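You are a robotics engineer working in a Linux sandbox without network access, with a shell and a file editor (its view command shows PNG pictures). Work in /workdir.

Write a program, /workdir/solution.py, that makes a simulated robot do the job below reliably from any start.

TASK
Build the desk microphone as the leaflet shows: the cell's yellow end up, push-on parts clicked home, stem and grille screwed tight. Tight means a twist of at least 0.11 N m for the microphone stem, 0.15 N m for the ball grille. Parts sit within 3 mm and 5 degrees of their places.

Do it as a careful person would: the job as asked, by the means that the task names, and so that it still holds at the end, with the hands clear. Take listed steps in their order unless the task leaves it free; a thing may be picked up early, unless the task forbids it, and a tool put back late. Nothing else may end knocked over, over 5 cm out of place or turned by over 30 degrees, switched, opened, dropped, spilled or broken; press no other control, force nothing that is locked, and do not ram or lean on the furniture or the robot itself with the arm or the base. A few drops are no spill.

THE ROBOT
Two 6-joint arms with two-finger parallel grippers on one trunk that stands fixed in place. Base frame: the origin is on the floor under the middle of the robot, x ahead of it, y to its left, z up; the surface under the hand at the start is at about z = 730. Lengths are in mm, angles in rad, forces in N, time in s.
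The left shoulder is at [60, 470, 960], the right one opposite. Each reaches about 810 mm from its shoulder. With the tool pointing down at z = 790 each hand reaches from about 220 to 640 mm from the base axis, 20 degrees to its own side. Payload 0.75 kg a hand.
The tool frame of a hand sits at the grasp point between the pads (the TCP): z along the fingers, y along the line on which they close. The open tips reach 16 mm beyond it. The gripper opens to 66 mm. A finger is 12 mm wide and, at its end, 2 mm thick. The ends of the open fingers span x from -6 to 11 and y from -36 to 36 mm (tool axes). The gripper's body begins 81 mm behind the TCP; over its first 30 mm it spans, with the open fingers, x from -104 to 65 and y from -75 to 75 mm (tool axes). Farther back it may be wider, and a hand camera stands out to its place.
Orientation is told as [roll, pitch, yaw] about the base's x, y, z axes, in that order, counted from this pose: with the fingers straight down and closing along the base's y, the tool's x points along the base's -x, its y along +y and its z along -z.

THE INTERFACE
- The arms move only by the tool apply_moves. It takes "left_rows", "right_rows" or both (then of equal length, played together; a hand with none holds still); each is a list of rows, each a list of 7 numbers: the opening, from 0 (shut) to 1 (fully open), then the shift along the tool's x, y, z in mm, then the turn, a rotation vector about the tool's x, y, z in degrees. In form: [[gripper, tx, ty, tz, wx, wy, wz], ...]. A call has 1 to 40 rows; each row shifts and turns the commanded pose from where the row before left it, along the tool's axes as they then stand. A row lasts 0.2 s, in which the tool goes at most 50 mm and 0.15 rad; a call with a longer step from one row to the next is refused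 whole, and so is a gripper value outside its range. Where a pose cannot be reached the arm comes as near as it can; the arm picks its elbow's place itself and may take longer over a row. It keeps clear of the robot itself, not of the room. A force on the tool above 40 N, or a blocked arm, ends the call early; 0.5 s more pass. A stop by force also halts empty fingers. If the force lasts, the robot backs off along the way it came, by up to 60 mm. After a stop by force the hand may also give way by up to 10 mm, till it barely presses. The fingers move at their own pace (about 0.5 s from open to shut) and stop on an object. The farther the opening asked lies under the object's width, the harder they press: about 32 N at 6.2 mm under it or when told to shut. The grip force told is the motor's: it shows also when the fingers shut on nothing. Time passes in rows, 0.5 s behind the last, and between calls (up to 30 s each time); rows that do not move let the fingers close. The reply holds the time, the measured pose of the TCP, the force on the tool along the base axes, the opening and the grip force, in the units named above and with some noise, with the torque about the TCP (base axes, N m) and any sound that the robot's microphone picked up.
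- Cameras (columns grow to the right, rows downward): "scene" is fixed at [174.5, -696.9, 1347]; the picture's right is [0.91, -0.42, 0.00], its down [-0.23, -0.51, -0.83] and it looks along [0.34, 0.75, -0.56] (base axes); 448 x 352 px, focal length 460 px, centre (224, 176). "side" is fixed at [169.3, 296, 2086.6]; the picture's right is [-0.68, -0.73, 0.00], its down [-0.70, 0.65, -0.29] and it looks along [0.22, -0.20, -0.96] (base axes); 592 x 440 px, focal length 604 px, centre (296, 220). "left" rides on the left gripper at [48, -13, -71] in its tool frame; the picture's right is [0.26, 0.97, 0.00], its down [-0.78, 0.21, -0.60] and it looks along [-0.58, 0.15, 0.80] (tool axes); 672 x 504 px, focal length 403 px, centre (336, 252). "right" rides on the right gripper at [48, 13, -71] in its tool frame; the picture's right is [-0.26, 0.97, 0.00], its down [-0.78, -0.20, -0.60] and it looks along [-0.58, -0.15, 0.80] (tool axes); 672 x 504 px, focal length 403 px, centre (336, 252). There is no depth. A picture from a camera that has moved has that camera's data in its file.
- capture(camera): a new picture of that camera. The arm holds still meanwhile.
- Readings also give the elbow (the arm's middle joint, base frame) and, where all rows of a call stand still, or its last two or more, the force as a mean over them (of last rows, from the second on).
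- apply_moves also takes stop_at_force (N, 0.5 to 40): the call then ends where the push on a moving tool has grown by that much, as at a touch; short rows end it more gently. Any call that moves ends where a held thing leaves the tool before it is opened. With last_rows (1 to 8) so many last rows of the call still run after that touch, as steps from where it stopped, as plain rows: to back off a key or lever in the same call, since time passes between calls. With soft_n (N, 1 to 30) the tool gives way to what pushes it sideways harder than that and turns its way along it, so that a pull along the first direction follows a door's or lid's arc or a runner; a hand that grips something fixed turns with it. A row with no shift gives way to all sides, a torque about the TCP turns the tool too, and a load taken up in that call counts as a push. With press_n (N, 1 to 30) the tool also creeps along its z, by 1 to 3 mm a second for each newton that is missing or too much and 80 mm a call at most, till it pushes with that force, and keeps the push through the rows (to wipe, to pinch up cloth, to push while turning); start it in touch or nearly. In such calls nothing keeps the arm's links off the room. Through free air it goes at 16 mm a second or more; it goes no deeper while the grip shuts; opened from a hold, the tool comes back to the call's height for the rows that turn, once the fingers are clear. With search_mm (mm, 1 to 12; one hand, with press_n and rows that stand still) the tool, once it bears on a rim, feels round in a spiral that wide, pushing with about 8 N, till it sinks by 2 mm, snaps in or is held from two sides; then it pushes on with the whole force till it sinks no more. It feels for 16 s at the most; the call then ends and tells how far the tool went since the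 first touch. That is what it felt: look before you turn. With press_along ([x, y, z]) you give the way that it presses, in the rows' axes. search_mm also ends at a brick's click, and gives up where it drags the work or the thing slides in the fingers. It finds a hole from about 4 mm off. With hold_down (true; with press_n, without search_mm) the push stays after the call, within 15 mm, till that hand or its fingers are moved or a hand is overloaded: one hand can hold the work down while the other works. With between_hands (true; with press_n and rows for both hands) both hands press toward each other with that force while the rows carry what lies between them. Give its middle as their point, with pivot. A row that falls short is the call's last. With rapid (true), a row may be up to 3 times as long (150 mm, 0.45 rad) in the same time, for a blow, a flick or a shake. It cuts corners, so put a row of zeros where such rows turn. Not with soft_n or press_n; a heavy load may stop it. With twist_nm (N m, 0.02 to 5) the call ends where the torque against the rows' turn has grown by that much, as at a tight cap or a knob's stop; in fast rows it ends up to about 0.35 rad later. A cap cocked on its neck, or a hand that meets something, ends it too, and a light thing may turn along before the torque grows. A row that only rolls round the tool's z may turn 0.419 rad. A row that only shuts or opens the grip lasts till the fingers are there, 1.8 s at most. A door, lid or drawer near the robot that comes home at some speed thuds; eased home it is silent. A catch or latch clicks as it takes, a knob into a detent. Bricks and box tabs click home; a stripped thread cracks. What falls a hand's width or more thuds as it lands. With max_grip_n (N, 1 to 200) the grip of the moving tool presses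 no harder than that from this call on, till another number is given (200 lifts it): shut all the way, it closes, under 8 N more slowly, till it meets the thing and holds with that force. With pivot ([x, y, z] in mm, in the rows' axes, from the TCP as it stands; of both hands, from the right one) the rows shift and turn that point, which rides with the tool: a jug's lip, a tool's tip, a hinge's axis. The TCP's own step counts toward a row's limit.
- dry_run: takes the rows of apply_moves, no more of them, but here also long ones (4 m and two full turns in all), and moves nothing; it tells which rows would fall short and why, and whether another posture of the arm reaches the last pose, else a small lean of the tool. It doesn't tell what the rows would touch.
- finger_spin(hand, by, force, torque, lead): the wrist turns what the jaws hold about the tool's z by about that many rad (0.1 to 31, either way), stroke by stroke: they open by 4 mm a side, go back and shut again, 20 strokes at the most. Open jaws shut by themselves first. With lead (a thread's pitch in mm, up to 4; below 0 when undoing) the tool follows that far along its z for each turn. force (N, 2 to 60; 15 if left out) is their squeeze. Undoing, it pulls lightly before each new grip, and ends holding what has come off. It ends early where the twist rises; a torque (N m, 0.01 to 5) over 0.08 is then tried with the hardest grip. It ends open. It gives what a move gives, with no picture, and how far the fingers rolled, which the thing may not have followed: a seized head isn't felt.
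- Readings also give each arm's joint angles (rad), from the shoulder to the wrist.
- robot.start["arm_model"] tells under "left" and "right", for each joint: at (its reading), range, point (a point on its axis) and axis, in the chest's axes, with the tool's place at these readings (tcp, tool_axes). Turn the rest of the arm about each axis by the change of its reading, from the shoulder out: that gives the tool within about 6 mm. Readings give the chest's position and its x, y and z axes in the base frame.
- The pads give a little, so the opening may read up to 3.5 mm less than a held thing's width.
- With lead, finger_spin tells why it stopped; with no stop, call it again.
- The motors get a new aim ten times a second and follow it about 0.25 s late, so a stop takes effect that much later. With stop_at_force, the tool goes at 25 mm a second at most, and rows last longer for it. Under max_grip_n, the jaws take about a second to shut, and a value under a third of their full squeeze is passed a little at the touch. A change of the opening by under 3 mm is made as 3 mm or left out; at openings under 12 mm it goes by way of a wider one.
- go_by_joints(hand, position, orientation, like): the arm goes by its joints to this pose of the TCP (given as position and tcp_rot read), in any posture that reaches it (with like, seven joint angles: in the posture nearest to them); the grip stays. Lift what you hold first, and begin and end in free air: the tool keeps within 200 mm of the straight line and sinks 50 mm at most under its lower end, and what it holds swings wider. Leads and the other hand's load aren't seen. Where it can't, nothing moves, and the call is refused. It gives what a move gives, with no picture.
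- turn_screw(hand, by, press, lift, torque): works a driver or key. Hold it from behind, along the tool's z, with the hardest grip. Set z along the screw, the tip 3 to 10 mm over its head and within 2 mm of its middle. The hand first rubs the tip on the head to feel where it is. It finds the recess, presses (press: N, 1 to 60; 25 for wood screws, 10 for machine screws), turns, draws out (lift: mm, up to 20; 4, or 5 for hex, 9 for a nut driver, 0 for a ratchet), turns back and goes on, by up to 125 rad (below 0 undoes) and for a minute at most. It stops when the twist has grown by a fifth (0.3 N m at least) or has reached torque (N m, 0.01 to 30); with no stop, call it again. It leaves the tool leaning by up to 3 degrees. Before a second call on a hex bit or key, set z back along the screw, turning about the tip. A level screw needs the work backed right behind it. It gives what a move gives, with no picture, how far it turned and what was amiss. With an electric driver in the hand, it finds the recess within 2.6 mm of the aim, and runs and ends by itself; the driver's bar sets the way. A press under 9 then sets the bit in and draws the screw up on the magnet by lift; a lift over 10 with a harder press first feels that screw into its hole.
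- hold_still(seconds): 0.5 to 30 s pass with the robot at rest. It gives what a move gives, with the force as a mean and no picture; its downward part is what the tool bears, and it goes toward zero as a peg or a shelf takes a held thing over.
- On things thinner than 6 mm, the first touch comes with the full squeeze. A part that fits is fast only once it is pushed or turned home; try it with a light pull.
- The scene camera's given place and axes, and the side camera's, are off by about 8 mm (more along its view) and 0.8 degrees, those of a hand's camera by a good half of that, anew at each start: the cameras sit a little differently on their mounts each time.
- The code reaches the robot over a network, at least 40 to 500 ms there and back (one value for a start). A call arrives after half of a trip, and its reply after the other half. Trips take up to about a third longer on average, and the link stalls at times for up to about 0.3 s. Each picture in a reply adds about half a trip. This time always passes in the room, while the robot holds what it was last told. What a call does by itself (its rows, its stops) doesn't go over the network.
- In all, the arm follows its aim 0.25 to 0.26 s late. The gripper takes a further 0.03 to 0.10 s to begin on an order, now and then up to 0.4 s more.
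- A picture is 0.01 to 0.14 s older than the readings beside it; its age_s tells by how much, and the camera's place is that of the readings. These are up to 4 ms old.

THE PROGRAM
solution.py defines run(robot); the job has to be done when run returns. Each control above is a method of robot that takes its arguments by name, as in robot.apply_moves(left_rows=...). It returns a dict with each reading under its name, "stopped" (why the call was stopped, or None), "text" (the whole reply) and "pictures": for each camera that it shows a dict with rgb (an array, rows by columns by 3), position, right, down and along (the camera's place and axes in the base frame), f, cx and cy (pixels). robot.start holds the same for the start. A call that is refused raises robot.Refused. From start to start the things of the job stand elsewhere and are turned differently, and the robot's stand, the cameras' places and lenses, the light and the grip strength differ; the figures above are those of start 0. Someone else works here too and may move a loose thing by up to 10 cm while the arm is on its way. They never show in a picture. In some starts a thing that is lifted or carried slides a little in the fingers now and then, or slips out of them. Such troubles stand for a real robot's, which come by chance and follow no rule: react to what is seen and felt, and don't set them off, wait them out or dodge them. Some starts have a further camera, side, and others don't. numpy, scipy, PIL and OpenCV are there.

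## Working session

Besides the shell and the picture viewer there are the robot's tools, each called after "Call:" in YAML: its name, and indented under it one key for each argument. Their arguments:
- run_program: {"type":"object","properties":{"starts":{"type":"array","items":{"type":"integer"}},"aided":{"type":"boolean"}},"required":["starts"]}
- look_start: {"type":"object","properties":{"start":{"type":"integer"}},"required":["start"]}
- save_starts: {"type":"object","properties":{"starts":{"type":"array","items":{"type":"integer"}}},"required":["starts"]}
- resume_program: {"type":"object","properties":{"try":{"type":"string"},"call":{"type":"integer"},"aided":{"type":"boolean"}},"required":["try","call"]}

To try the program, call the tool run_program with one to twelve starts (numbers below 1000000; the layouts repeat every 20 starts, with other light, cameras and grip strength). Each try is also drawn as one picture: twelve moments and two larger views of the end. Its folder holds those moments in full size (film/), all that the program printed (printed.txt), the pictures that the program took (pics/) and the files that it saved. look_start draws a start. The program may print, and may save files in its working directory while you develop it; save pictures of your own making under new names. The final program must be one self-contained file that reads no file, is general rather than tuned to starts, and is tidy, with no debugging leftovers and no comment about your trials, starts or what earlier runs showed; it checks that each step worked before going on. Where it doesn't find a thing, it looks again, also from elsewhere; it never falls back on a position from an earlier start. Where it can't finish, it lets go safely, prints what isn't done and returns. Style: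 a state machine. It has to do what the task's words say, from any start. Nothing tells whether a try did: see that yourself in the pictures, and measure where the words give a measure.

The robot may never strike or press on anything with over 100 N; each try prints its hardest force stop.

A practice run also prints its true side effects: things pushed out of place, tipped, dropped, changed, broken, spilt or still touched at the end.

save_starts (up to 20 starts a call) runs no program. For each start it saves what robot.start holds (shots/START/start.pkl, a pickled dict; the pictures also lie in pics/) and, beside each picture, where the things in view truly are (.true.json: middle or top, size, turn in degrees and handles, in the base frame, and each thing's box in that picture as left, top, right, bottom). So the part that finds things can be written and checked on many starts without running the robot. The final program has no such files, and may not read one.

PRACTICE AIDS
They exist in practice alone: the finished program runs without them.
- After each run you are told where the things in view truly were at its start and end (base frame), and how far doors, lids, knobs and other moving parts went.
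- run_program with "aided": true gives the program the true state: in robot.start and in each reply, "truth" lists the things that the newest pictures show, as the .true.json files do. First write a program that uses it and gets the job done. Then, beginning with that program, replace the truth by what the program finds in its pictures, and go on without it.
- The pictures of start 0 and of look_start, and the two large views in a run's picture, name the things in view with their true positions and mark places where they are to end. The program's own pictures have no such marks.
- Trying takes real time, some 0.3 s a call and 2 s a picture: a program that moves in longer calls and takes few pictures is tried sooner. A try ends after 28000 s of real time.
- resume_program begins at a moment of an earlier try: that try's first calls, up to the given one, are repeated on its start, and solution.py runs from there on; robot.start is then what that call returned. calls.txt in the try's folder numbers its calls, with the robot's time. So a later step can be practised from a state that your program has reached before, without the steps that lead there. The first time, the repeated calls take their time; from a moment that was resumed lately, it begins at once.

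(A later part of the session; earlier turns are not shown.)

View /workdir/v/a.png

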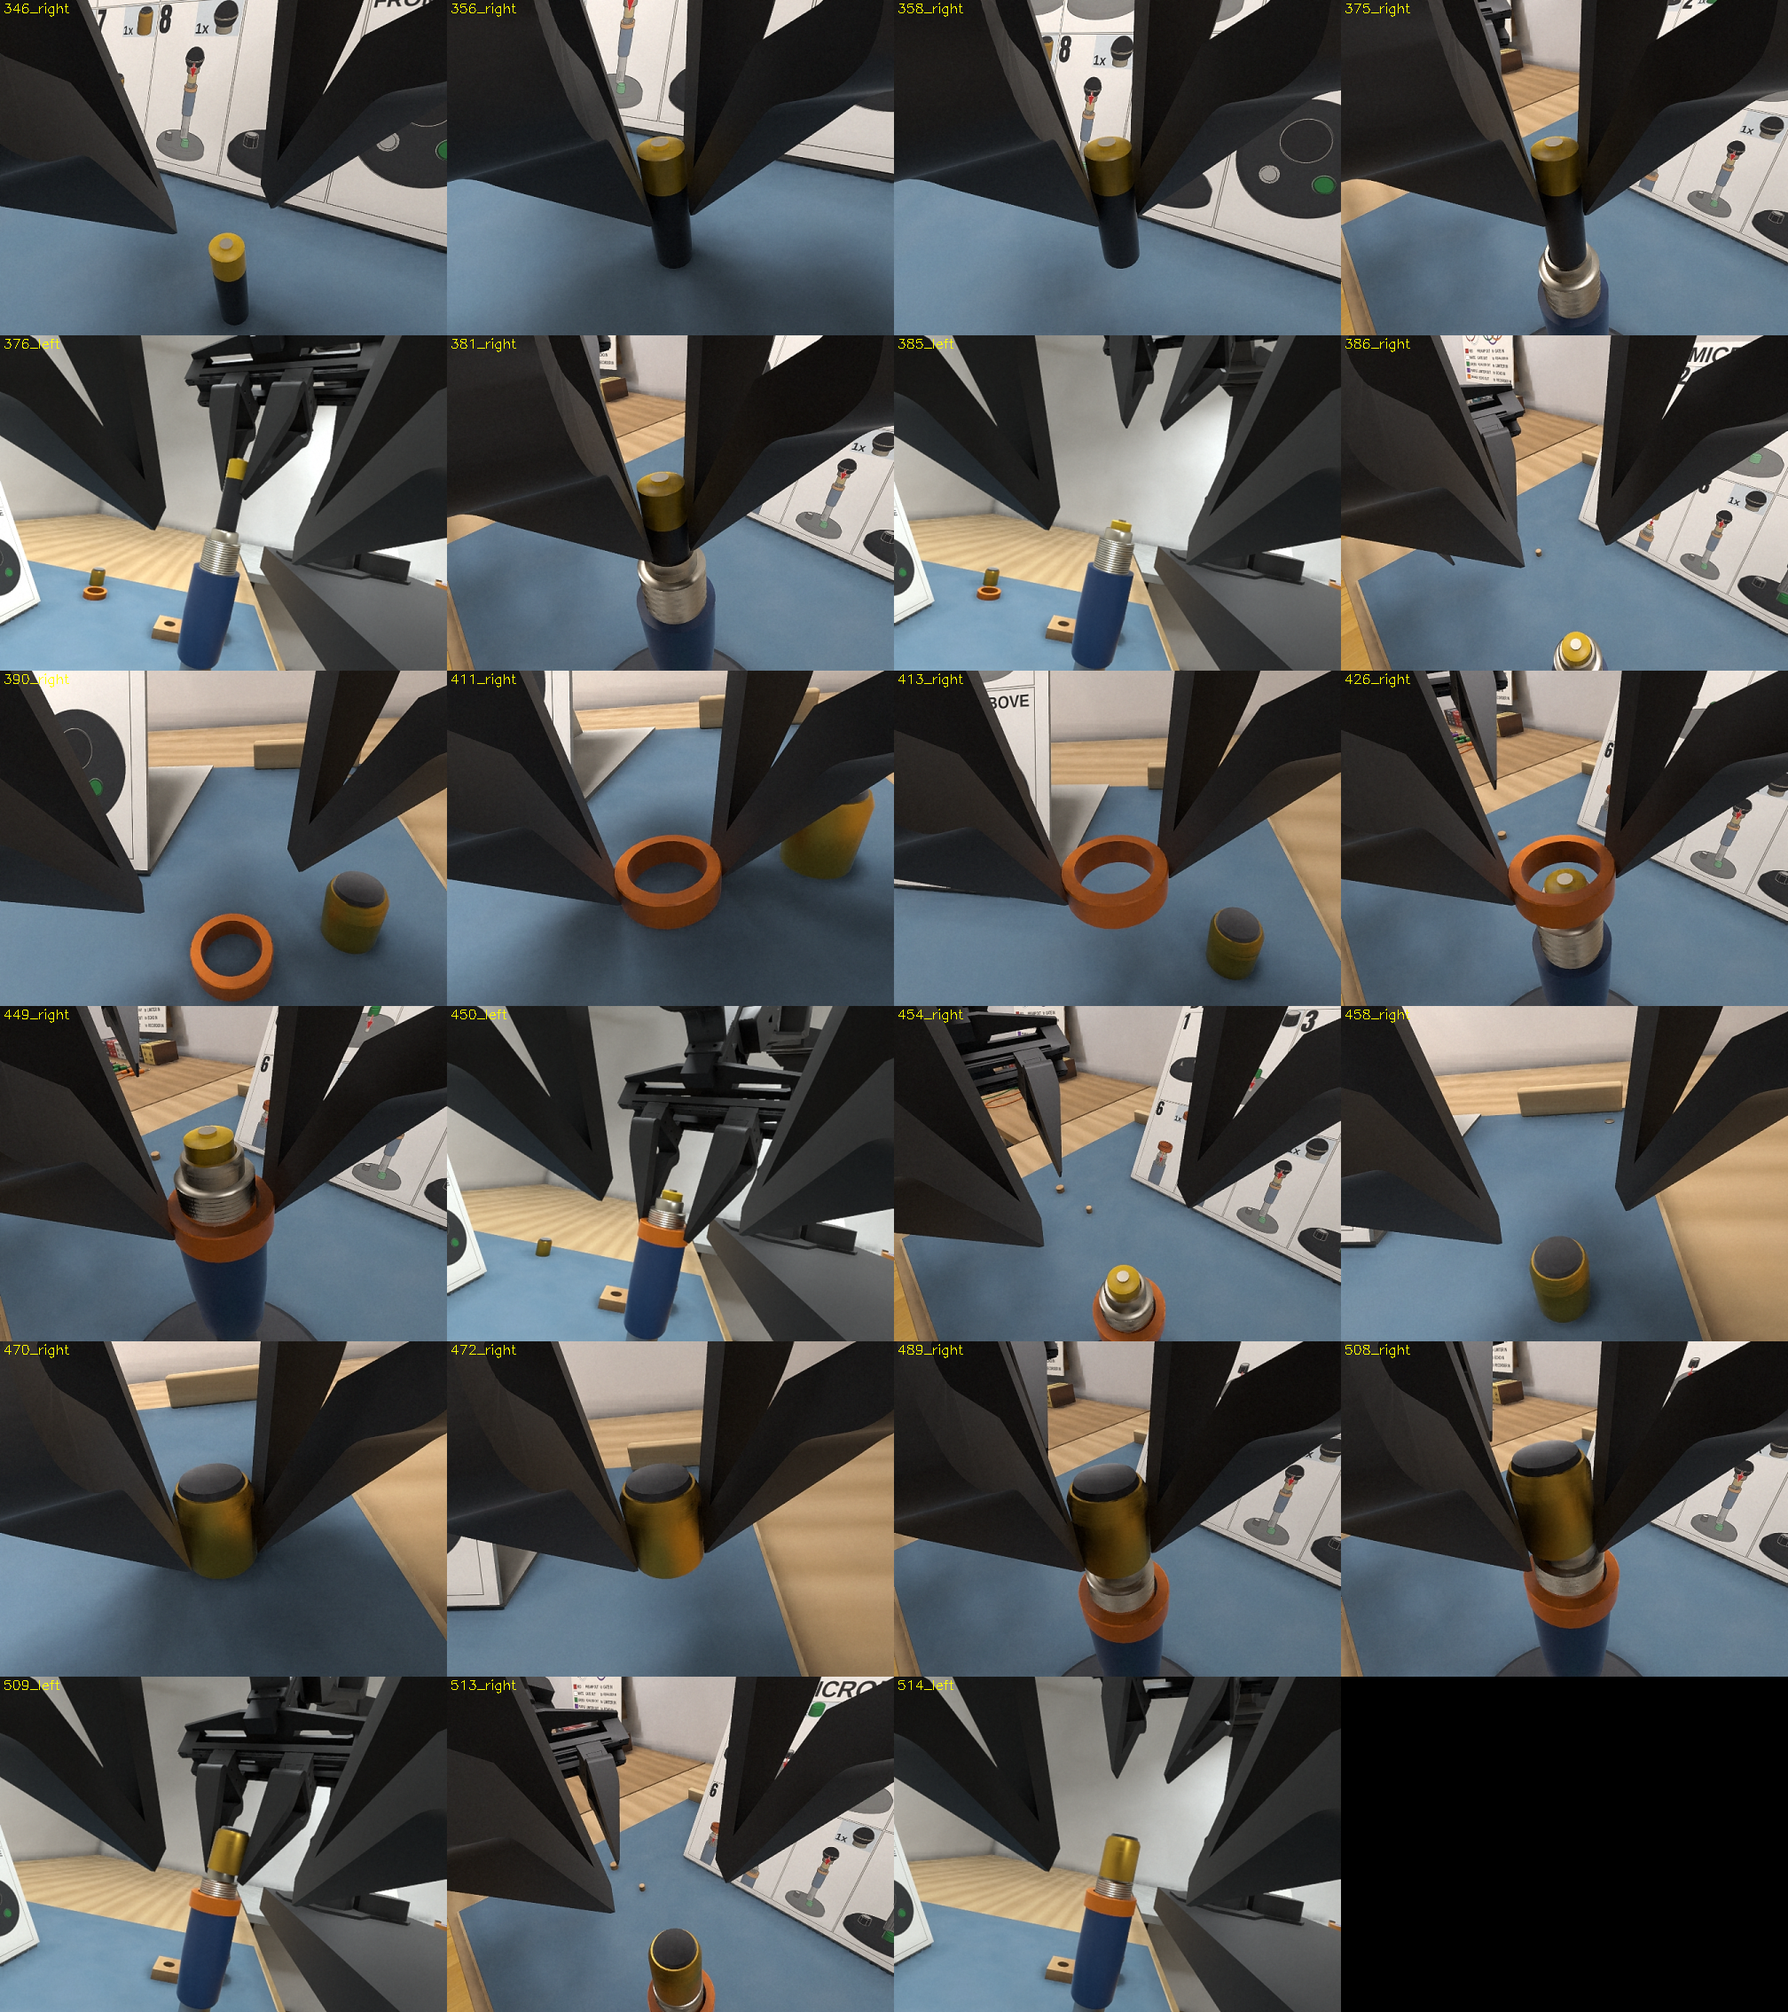

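```bash
cd /workdir; ls; ls dev runs; cat dev/kin.py; cat dev/lib3.py
```

```text
dev
pics
runs
shots
solution.py
start0
v
dev:
cal.pkl
fing.py
fits.pkl
geo.py
kin.py
lay.py
leaf.py
leaf1.py
leaf2.py
leaf3.py
leaf4.py
leaf5.py
leaf6.py
leaf7.py
leafpose.pkl
lib0.py
lib1.py
lib2.py
lib3.py
mont.py
plot.py
seq.py
t.py
tex.pkl
x_1.py
x_10.py
x_11.py
x_12.py
x_13.py
x_2.py
x_3.py
x_4.py
x_5.py
x_6.py
x_7.py
x_8.py
x_9.py
x_cal.py
x_geo.py

runs:
002_start0
003_start0
003_start11
003_start5
004_start11
005_start11
006_start11
007_start11
008_start11
009_start11
010_start11
011_start11
012_start11
013_start11
014_start11
015_start11
016_start11
017_start0
017_start11
017_start26
017_start5
018_start11
019_start11
import numpy as np, cv2, pickle, time
from scipy.spatial.transform import Rotation as Rot
R0=np.diag([-1.,1.,-1.])
def rpy2R(a): return Rot.from_euler('xyz',a).as_matrix()@R0
def R2rpy(R): return Rot.from_matrix(R@R0).as_euler('xyz')
def rv(R): return Rot.from_matrix(R).as_rotvec()
def mat(v): return Rot.from_rotvec(v).as_matrix()
def D(r=0,p=0,y=0): return rpy2R(np.radians([r,p,y]))
def Rx(a): c,s=np.cos(a),np.sin(a); return np.array([[1,0,0],[0,c,-s],[0,s,c]])
def Ry(a): c,s=np.cos(a),np.sin(a); return np.array([[c,0,s],[0,1,0],[-s,0,c]])
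def Rz(a): c,s=np.cos(a),np.sin(a); return np.array([[c,-s,0],[s,c,0],[0,0,1]])
UP=np.array([59.55,0,300.]); FORE=300.; HAND=199.7
LO=np.array([-3.05,-1.81,0.2,-3.05,-1.83,-3.05]); HI=np.array([3.05,1.2217,3.1,3.05,2.19,3.05])
def sgn(side): return 1 if side=='right' else -1
def shoulder(side): return np.array([60.,-470.*sgn(side),960.])
def fk(side,q,full=False):
    s=sgn(side); S=shoulder(side)
    A=Rz(s*q[0]); B=A@Ry(q[1]); E=S+B@UP; C=B@Ry(q[2]); W=E+C[:,2]*FORE
    Dm=C@Rz(s*q[3]); F=Dm@Ry(q[4]); G=F@Rz(s*q[5]); P=W+G[:,2]*HAND
    if full: return P,G,[S,S,E,W,W,W],[s*A[:,2],B[:,1],C[:,1],s*C[:,2],F[:,1],s*G[:,2]]
    return P,G
def jac(side,q):
    P,G,pts,ax=fk(side,q,True)
    return np.array([np.r_[np.cross(a,P-p),a] for p,a in zip(pts,ax)]).T
def ik(side,p,R,like=None):
    s=sgn(side); w=np.array(p)-R[:,2]*HAND-shoulder(side)
    a=np.arctan2(w[1],w[0]); r=np.hypot(w[0],w[1]); d=np.hypot(r,w[2]); U=np.linalg.norm(UP); off=np.arctan2(UP[0],UP[2])
    c=(d*d-U*U-FORE*FORE)/(2*U*FORE)
    if abs(c)>1: return None
    b=np.arccos(c); q2=np.arctan2(r,w[2])-np.arctan2(FORE*np.sin(b),U+FORE*c)-off; q3=b+off
    M=(Rz(a)@Ry(q2+q3)).T@R
    q5=np.arccos(np.clip(M[2,2],-1,1)); q4=np.arctan2(M[1,2],M[0,2]); q6=np.arctan2(M[2,1],-M[2,0])
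    q=np.array([s*a,q2,q3,s*q4,q5,s*q6])
    if like is not None:
        wr=lambda x:(x+np.pi)%(2*np.pi)-np.pi
        q_=np.array([q[0],q[1],q[2],wr(q[3]+np.pi),-q[4],wr(q[5]+np.pi)])
        if np.abs(q_-like).sum()<np.abs(q-like).sum(): q=q_
    return q
def ok(q,m=0.03): return q is not None and (q>LO+m).all() and (q<HI-m).all()
def q6(o,side): return np.delete(np.array(o[side+'_joint angles']),2)
CAMR={'left':mat([-0.5441,-0.4188,1.2639]),'right':mat([-0.4487,-0.5827,1.7593])}
CAMT={'left':np.array([48.0,-12.7,-70.6]),'right':np.array([48.0,12.7,-70.6])}
np.set_printoptions(suppress=True,linewidth=200,precision=2)
Z=np.array([0,0,1.]); STIFF=np.array([43,265,227,10.4,37,10.4])
TR={}
def c(n): return np.array(TR[n]['centre'])
class Log:
    def __init__(s,robot):
        s.r=robot; s.log=[]; s.last=robot.start; s.Refused=robot.Refused; s.add('start',{},robot.start)
    def add(s,n,k,o):
        d={a:b for a,b in o.items() if a!='pictures'}
        d['pictures']={c:{**{a:b for a,b in p.items() if a!='rgb'},'png':cv2.imencode('.png',p['rgb'][:,:,::-1])[1]} for c,p in o.get('pictures',{}).items()}
        s.log.append(dict(name=n,args=k,out=d))
        if o.get('truth'): TR.update(things(o))
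    def __getattr__(s,n):
        f=getattr(s.r,n)
        def g(**k):
            o=f(**k); s.add(n,k,o)
            if 'left_position' in o: s.last=o
            return o
        return g
    def note(s,**k): s.log[-1].update(k)
    def save(s): pickle.dump(s.log,open('log.pkl','wb'))
class Arm:
    def __init__(s,robot,side,x):
        s.r=robot; s.side=side; s.g=min(1,s.w/66); s.x=x; s.qc=s.q; s.bias=np.zeros(6); s.tip=np.array([0,0,15.75])
    @property
    def w(s): return s.r.last[s.side+'_width']
    @property
    def q(s):
        o=s.r.last; q=q6(o,s.side); p=np.array(o[s.side+'_position']); R=rpy2R(o[s.side+'_tcp_rot'])
        for i in range(2):
            P,G=fk(s.side,q); W=np.r_[[1/0.05]*3,[1/0.0006]*3]
            A=np.vstack([jac(s.side,q)*W[:,None],np.eye(6)/0.001]); b=np.r_[np.r_[p-P,rv(R@G.T)]*W,(q6(o,s.side)-q)/0.001]
            q=q+np.linalg.lstsq(A,b,rcond=None)[0]
        return q
    def true(s,q):
        x=s.x; P,R=fk(s.side,q+x[:6]); S=shoulder(s.side); T=mat(np.r_[x[15:17],0])
        return S+T@(P-S)+x[12:15]*100,T@R
    @property
    def pose(s): return s.true(s.q)
    @property
    def at(s): P,R=s.pose; return P+R@s.tip
    def joints(s,t,R,like=None):
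        x=s.x; S=shoulder(s.side); T=mat(np.r_[x[15:17],0])
        q=ik(s.side,S+T.T@(np.array(t)-R@s.tip-x[12:15]*100-S),T.T@R,like)
        return None if q is None else q-x[:6]
    def send(s,qs,g=None,**k):
        if g is not None: s.g=g
        rows=[]
        for q in qs:
            assert ok(q,0),('unreachable',q)
            p0,R0_=fk(s.side,s.qc); p1,R1=fk(s.side,q)
            rows.append([float(v) for v in np.r_[s.g,R0_.T@(p1-p0),np.degrees(rv(R0_.T@R1))]]); s.qc=q
        for i in range(0,len(rows),40):
            o=s.r.apply_moves(**{s.side+'_rows':rows[i:i+40]},**k); s.r.note(side=s.side,qc=s.qc,g=s.g)
        return o
    def drive(s,q,dq=0):
        P,G,pts,ax=fk(s.side,q,True); S,_,E,W=pts[:4]; hand=W+G[:,2]*75
        g2=9.81e-3*ax[1]@np.cross(0.8*0.65*(E-S)+1.1*((E+W)/2-S)+1.1*(hand-S),-Z); g3=9.81e-3*ax[2]@np.cross(1.1*(W-E)/2+1.1*(hand-E),-Z)
        play=np.array([5,4+g2,6.5,2.5,2,4.3])*1e-3
        return q-np.array([0,2.1*g2,2.3*g3,0,0,0])*1e-3+play*np.clip(dq/0.003,-1,1)+s.bias
    def jump(s,t,R,q=None,tag='jump'):
        if q is None: q=s.joints(t,R)
        s.t=np.array(t,float); s.R=R; s.bias=np.zeros(6); q=s.drive(q,(q-s.q)/5)
        for n in range(2,200):
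            qs=np.linspace(s.qc,q,n); F=[fk(s.side,a) for a in qs]
            if all(np.linalg.norm(a[0]-b[0])<35 and np.linalg.norm(rv(a[1].T@b[1]))<0.12 for a,b in zip(F,F[1:])): break
        o=s.send(list(qs[1:])); s.say(tag,o); return o
    def sync(s):
        q=s.q; P,G=fk(s.side,q); s.bias=np.zeros(6); s.t=s.at; s.R=s.pose[1]
        try: s.r.go_by_joints(hand=s.side,position=P.tolist(),orientation=R2rpy(G).tolist(),like=np.insert(q,2,0).tolist())
        except s.r.Refused as e: print('sync refused',e)
        s.qc=q; s.r.note(side=s.side,qc=s.qc,g=s.g)
    def go(s,t,R=None,g=None,step=30,wait=0,tag=None,force=None,**k):
        if R is None: R=s.R
        p0,R0_=s.t,s.R; s.t=np.array(t,float); s.R=R
        w=rv(R0_.T@R); d=s.t-p0
        n=max(1,int(np.ceil(max(np.linalg.norm(d)/step,np.linalg.norm(w)/0.1))))
        qs=np.array([s.joints(p0+d*i/n,R0_@mat(w*i/n),s.qc) for i in range(n+1)])
        cmd=[s.drive(b,b-a) for a,b in zip(qs,qs[1:])]
        if force is not None: cmd[-1]=s.drive(qs[-1],qs[-1]-s.joints(s.t+Z*3,R,s.qc))-s.J()[2]*1e-3*force/STIFF
        o=s.send(cmd+[cmd[-1]]*wait,g,**k)
        if tag: s.say(tag,o)
        return o
    def J(s):
        P,R,pts,ax=fk(s.side,s.q+s.x[:6],True); T=P+R@s.tip
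        return np.array([np.cross(a,T-p) for a,p in zip(ax,pts)]).T
    def steer(s,t,gain=0.7):
        e=(t-s.at)[:2]; s.bias[3:5]+=gain*np.linalg.solve(s.J()[:2,3:5],e); return np.linalg.norm(e)
    def lower(s,t,tol=0.7,tag='lower'):
        for i in range(30):
            h=s.at[2]-t[2]; step=np.clip(h*0.45,min(2.5,max(h,0)),max(7,h-25))
            if h<0.5: step=0
            o=s.go(V(t[0],t[1],s.t[2]-step),step=15); e=np.linalg.norm((t-s.at)[:2])
            if s.at[2]-t[2]<0.5 and (e<tol or i>16): break
            s.steer(t)
        s.say(tag+str(i),o); return o
    def insert(s,t,depth,fmax=5,step=2,df=2,steer=0.4):
        f=0; o=None
        for i in range(60):
            z=s.at[2]; lead=s.t[2]-z if i==0 else lead
            if z<t[2]-depth+0.3: break
            o=s.go(V(t[0],t[1],z+lead-step),force=f,tag=f'f{f}'); moved=z-s.at[2]
            s.steer(t,steer)
            if o.get('heard') or o['stopped']: break
            if moved>0.6*step: f=max(0,f-2*df)
            elif f>=fmax: break
            else: f+=df
        return o
    def say(s,tag,o):
        P,R=s.pose; extra={k:v for k,v in o.items() if not k.startswith(('left','right','chest')) and k not in ('text','clock','truth','pictures') and v is not None}
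        print(len(s.r.log)-1,s.side[0],tag,'at',s.at.round(1),'err',(s.at-s.t).round(1),np.degrees(rv(R@s.R.T)).round(1),'F',o[s.side+'_ft_force'],'Tz',o[s.side+'_wrist_torque'][2],'w',o[s.side+'_width'],extra or '')
    def cap(s,cam=None,tag=''):
        o=s.r.capture(camera=cam or s.side); p=o['pictures'][cam or s.side]
        if cam is None:
            c=s.side; Rr=np.array([p['right'],p['down'],p['along']]).T@CAMR[c].T; q=ik(c,p['position']-Rr@CAMT[c],Rr,like=s.q)
            P,R=s.true(q); s.r.note(side=c,tag=tag,P=P,R=R,Pc=P+R@(CAMT[c]+s.x[6:9]*100),Rc=R@mat(s.x[9:12])@CAMR[c])
        return o
    def grip(s,g,tag='grip',**k):
        o=s.send([s.qc],g=g,**k); s.say(tag,o); return o
    def relax(s):
        s.t=s.at; s.R=s.pose[1]; s.bias=np.zeros(6); s.send(list(np.linspace(s.qc,s.drive(s.q),4)[1:]))
    def resync(s):
        s.qc=s.q; s.bias=np.zeros(6); s.t=s.at
def things(o): 
    t=o['truth']; t=t['things'] if isinstance(t,dict) else t
    return {a['name'].split()[-1]:a for a in t}
def setup(robot,s):
    r=Log(robot); fits=pickle.load(open('/workdir/dev/fits.pkl','rb'))
    return r,Arm(r,'left',fits[s,'left']),Arm(r,'right',fits[s,'right'])
def resume(robot,s,run,call):
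    log=pickle.load(open(f'/workdir/runs/{run}/log.pkl','rb'))[:call+1]
    if 'left_position' not in robot.start: robot.start.update({k:v for k,v in [e['out'] for e in log if 'left_position' in e['out']][-1].items() if k!='pictures'})
    r,L,R=setup(robot,s); r.log=log
    for e in log:
        if e['out'].get('truth'): TR.update(things(e['out']))
    for A in (L,R):
        es=[e for e in log if e.get('side')==A.side and 'qc' in e]
        if es: A.qc=es[-1]['qc']; A.g=es[-1]['g']
        A.t=A.at; A.R=A.pose[1]
    return r,L,R
def natyaw(A,p): d=np.array(p)-shoulder(A.side); return np.degrees(np.arctan2(d[1],d[0]))
def tr(r,names,cam='side'):
    r.capture(camera=cam); T=TR; print('   ',{n:(T[n]['centre'],T[n]['yaw'],T[n]['tilt']) for n in names.split() if n in T}); return T
def V(*a): return np.array(a,float)
def park(A): A.tip=V(0,0,0); t=V(250,-400*sgn(A.side),1000); A.jump(t,D(0,0,natyaw(A,t)))
def pick(A,p,zt,w,x=3,zb=740,R=None):
    A.tip=V(x,0,15.75); p=V(p[0],p[1],zt); R=D(0,0,natyaw(A,p)) if R is None else R
    A.jump(p+Z*100,R); A.grip(min(1,(w+18)/66)); A.go(p+Z*45); A.cap()
    A.lower(p); A.grip(0); A.cap()
    P,Rm=A.pose; A.tip=Rm.T@(V(p[0],p[1],zb)-P); A.tip[1]=0; print('tip',A.tip); A.t=A.at
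    A.go(A.at+Z*70); A.cap()
def hover(A,t,R=None,h=60):
    R=D(0,0,natyaw(A,t)) if R is None else R
    A.jump(t+Z*h,R); A.lower(t+Z*2); A.cap()
def push(A,t,hs):
    for h in hs:
        o=A.go(t+Z*h,tag=f'h{h}')
        if o['stopped'] or o.get('heard'): break
    return o
def leave(A,w,h=70):
    A.relax(); A.grip(min(1,(w+14)/66)); A.go(A.at+Z*h,step=12)
def roll(A,to,dz=0,step=0.3,**k):
    q0=A.qc.copy(); n=max(1,int(np.ceil(abs(to-q0[5])/step))); q1=q0.copy()
    if dz:
        P,G=fk(A.side,q0); q1=ik(A.side,P+G[:,2]*dz,G,like=q0)
    q1[5]=to; rows=[]; o=None
    d=np.degrees((to-q0[5])/n)*sgn(A.side)
    o=A.r.apply_moves(**{A.side+'_rows':[[A.g,0,0,dz/n,0,0,d]]*n},**k); A.qc=q1
    if o['stopped']: A.qc=A.q
    A.r.note(side=A.side,qc=A.qc,g=A.g)
    return o
def rsay(A,o,tag):
    print(len(A.r.log)-1,tag,'at',A.at.round(1),'q6',round(A.q[5],3),'lag',round((A.q[5]-A.qc[5])*1e3),'Tz',o[A.side+'_wrist_torque'][2],'F',o[A.side+'_ft_force'],A.w,o.get('heard') or '',(o['stopped'] or '')[:40])
def lift(A,c0,yaw,rad,length,h,phi=25):
    a=Rz(np.radians(yaw))@V(1,0,0); g=V(c0[0],c0[1],740+rad)+a*(h-length/2)
    Rg=D(0,phi,yaw); A.tip=V(2,0,8)
    print('grasp q',A.joints(g,Rg))
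    A.jump(g+Z*100,Rg); A.grip((2*rad+20)/66); A.go(g+Z*50); A.cap(); A.lower(g,1); A.grip(0); A.cap()
    P,Rm=A.pose; A.tip=Rm.T@(g-a*h-P); A.tip[1]=0; A.t=A.at; A.go(A.at+Z*120); A.cap()
    return a,Rm
def stand(A,a,Rm,rad,spot):
    Rs=mat(np.cross(a,Z)*np.pi/2)@Rm; best=[]
    for y in range(0,360,10):
        Rr=Rz(np.radians(y))@Rs
        q=A.joints(spot,Rr,like=np.array([0,0,0,0,1,0]))
        if ok(q,0.2) and abs(q[4])>0.45 and q[2]>0.6: best.append((abs(q[3])+0.2*abs(q[5]),y,q))
    _,y,q=min(best); Rr=Rz(np.radians(y))@Rs; print(y,q)
    A.jump(spot+Z*90,Rr,A.joints(spot+Z*90,Rr,q)); A.cap(); A.go(spot+Z*8); [A.go(A.t-Z*2,tag='set') for i in range(5)]; A.cap()
    A.relax(); A.grip((2*rad+20)/66); A.cap(); A.go(A.at+Z*90,step=10); A.cap()
```

```bash
cd /workdir; cat dev/x_13.py; cat dev/x_9.py; cat dev/x_12.py; cat dev/x_5.py
```

```text
def run(robot):
    r,L,R=resume(robot,11,'018_start11',294)
    try: main(r,L,R)
    finally: r.save()
def main(r,L,R):
    park(R); A=R; t=V(323.5,-13.8,911); ln=lambda p,l=20:D(0,-l,natyaw(A,p))
    L.tip=V(0,0,0); p=V(330,90,930); L.jump(p,D(0,-55,-100))
    p=c('cell'); pick(A,p,766,14,x=3,R=ln(p)); A.go(A.at+Z*130)
    hover(A,t,ln(t),h=35); L.cap(); A.insert(t,20,fmax=6); A.cap(); leave(A,14); L.cap(); tr(r,'cell barrel','right')
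    p=c('ring'); pick(A,p,744,35,x=3,R=ln(p)); A.go(A.at+Z*130)
    hover(A,t,ln(t),h=35); A.insert(t,29,fmax=6); A.cap(); L.cap(); leave(A,35); tr(r,'cell barrel ring','right')
    p=c('capsule'); pick(A,p,744,24,x=3,R=ln(p)); A.go(A.at+Z*130)
    hover(A,t,ln(t),h=35); A.insert(t,12,fmax=30,df=3); A.cap(); L.cap(); leave(A,24); tr(r,'cell barrel ring capsule','right'); L.cap()
def run(robot):
    r,L,R=resume(robot,11,'013_start11',170)
    try: main(r,L,R)
    finally: r.save()
def main(r,L,R):
    A=L; A.tip=V(0,0,60.9); s=sgn(A.side)
    tight=False
    for k in range(6):
        while A.qc[5]*s<2.7 and not tight:
            to=min(A.qc[5]*s+1.5,2.8); o=roll(A,to*s,dz=(to-A.qc[5]*s)/6.28*1.5,step=0.2,twist_nm=0.08); rsay(A,o,'turn')
            tight=bool(o['stopped'])
        tr(r,'stem base','left')
        if tight: break
        A.grip(0.55); o=roll(A,-2.8*s,step=0.4); rsay(A,o,'back'); A.grip(0)
    for k in range(30):
        o=roll(A,A.qc[5]+s*0.02*(1+k//10)); rsay(A,o,'t')
        if k%10==9: tr(r,'stem base','left')
def run(robot):
    r,L,R=resume(robot,11,'016_start11',240)
    try: main(r,L,R)
    finally: r.save()
def main(r,L,R):
    p=c('barrel'); pick(L,p,762,32,x=2,R=D(0,0,natyaw(L,p)+70))
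    t=V(324,-13.6,836)
    hover(L,t,D(0,0,natyaw(L,t)+70),h=40); L.insert(t,14,fmax=32,df=3); L.cap(); tr(r,'stem barrel base')
    leave(L,32); L.cap(); park(L)
def run(robot):
    r,L,R=setup(robot,11)
    try: main(r,L,R)
    finally: r.save()
def stand(A,c0,yaw,rad,length,h,spot,phi=25):
    a=Rz(np.radians(yaw))@V(1,0,0); g=V(c0[0],c0[1],740+rad)+a*(h-length/2)
    Rg=D(0,phi,yaw); A.tip=V(2,0,8)
    print('grasp q',A.joints(g,Rg))
    A.jump(g+Z*100,Rg); A.grip((2*rad+20)/66); A.go(g+Z*50); A.cap(); A.down(g,[30,24,18,12,8,4,2,0]); A.grip(0); A.cap()
    P,Rm=A.pose; A.tip=Rm.T@(g-a*h-P); A.tip[1]=0; A.t=A.at; A.go(A.at+Z*120); A.cap()
    Rs=mat(np.cross(a,Z)*np.pi/2)@Rm; best=[]
    for y in range(0,360,10):
        Rr=Rz(np.radians(y))@Rs
        q=A.joints(spot,Rr,like=np.array([0,0,0,0,1,0]))
        if ok(q,0.2) and abs(q[4])>0.45 and q[2]>0.6: best.append((abs(q[3])+0.2*abs(q[5]),y,q))
    _,y,q=min(best); Rr=Rz(np.radians(y))@Rs; print(y,q)
    A.jump(spot+Z*90,Rr,A.joints(spot+Z*90,Rr,q)); A.cap(); A.down(spot,[24,18,12,8,5,3]); push(A,spot,[1,-1,-3]); A.cap()
    A.relax(); A.grip((2*rad+20)/66); A.cap(); A.go(A.at+Z*90,step=10); A.cap()
def main(r,L,R):
    T=TR
    park(R)
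    st=c('base')*[1,1,0]+[22,0,767]; Rr=D(0,-12,natyaw(L,st)); L.tip=V(3,0,15.75)
    L.jump(st+Z*70,Rr); L.grip(0.45); L.down(st,[30,24,18,12,8,4,2,0]); L.grip(0)
    goal=V(325,-10,767)
    for i in range(8):
        e=goal-L.at; e[2]=0
        if e[0]>-4: break
        L.go(L.t+e*min(1,30/np.linalg.norm(e))+Z*(767-L.at[2])*0.5,step=6,tag='drag')
    leave(L,10); L.cap(); park(L); T.update(tr(r,'base stem barrel cap knob'))
    b=c('base')*[1,1,0]; Rb=Rz(np.radians(T['base']['yaw']+90))
    for n,post,top in (('cap',[-24,-28,0],772),('knob',[-24,28,0],775.3)):
        pick(L,c(n),744,22); t=b+Rb@post+Z*top
        hover(L,t); push(L,t,[0,-3,-6,-9,-12,-15,-18,-21,-25,-29,-33]); L.cap(); leave(L,22)
    park(L); T.update(tr(r,'base stem barrel cap knob'))
    stand(L,c('stem'),169,10.5,72,50,V(290,130,740)); park(L); T.update(tr(r,'base stem barrel'))
    stand(L,c('barrel'),230,15.5,87,50,V(290,240,740)); park(L); T.update(tr(r,'base stem barrel'))
```

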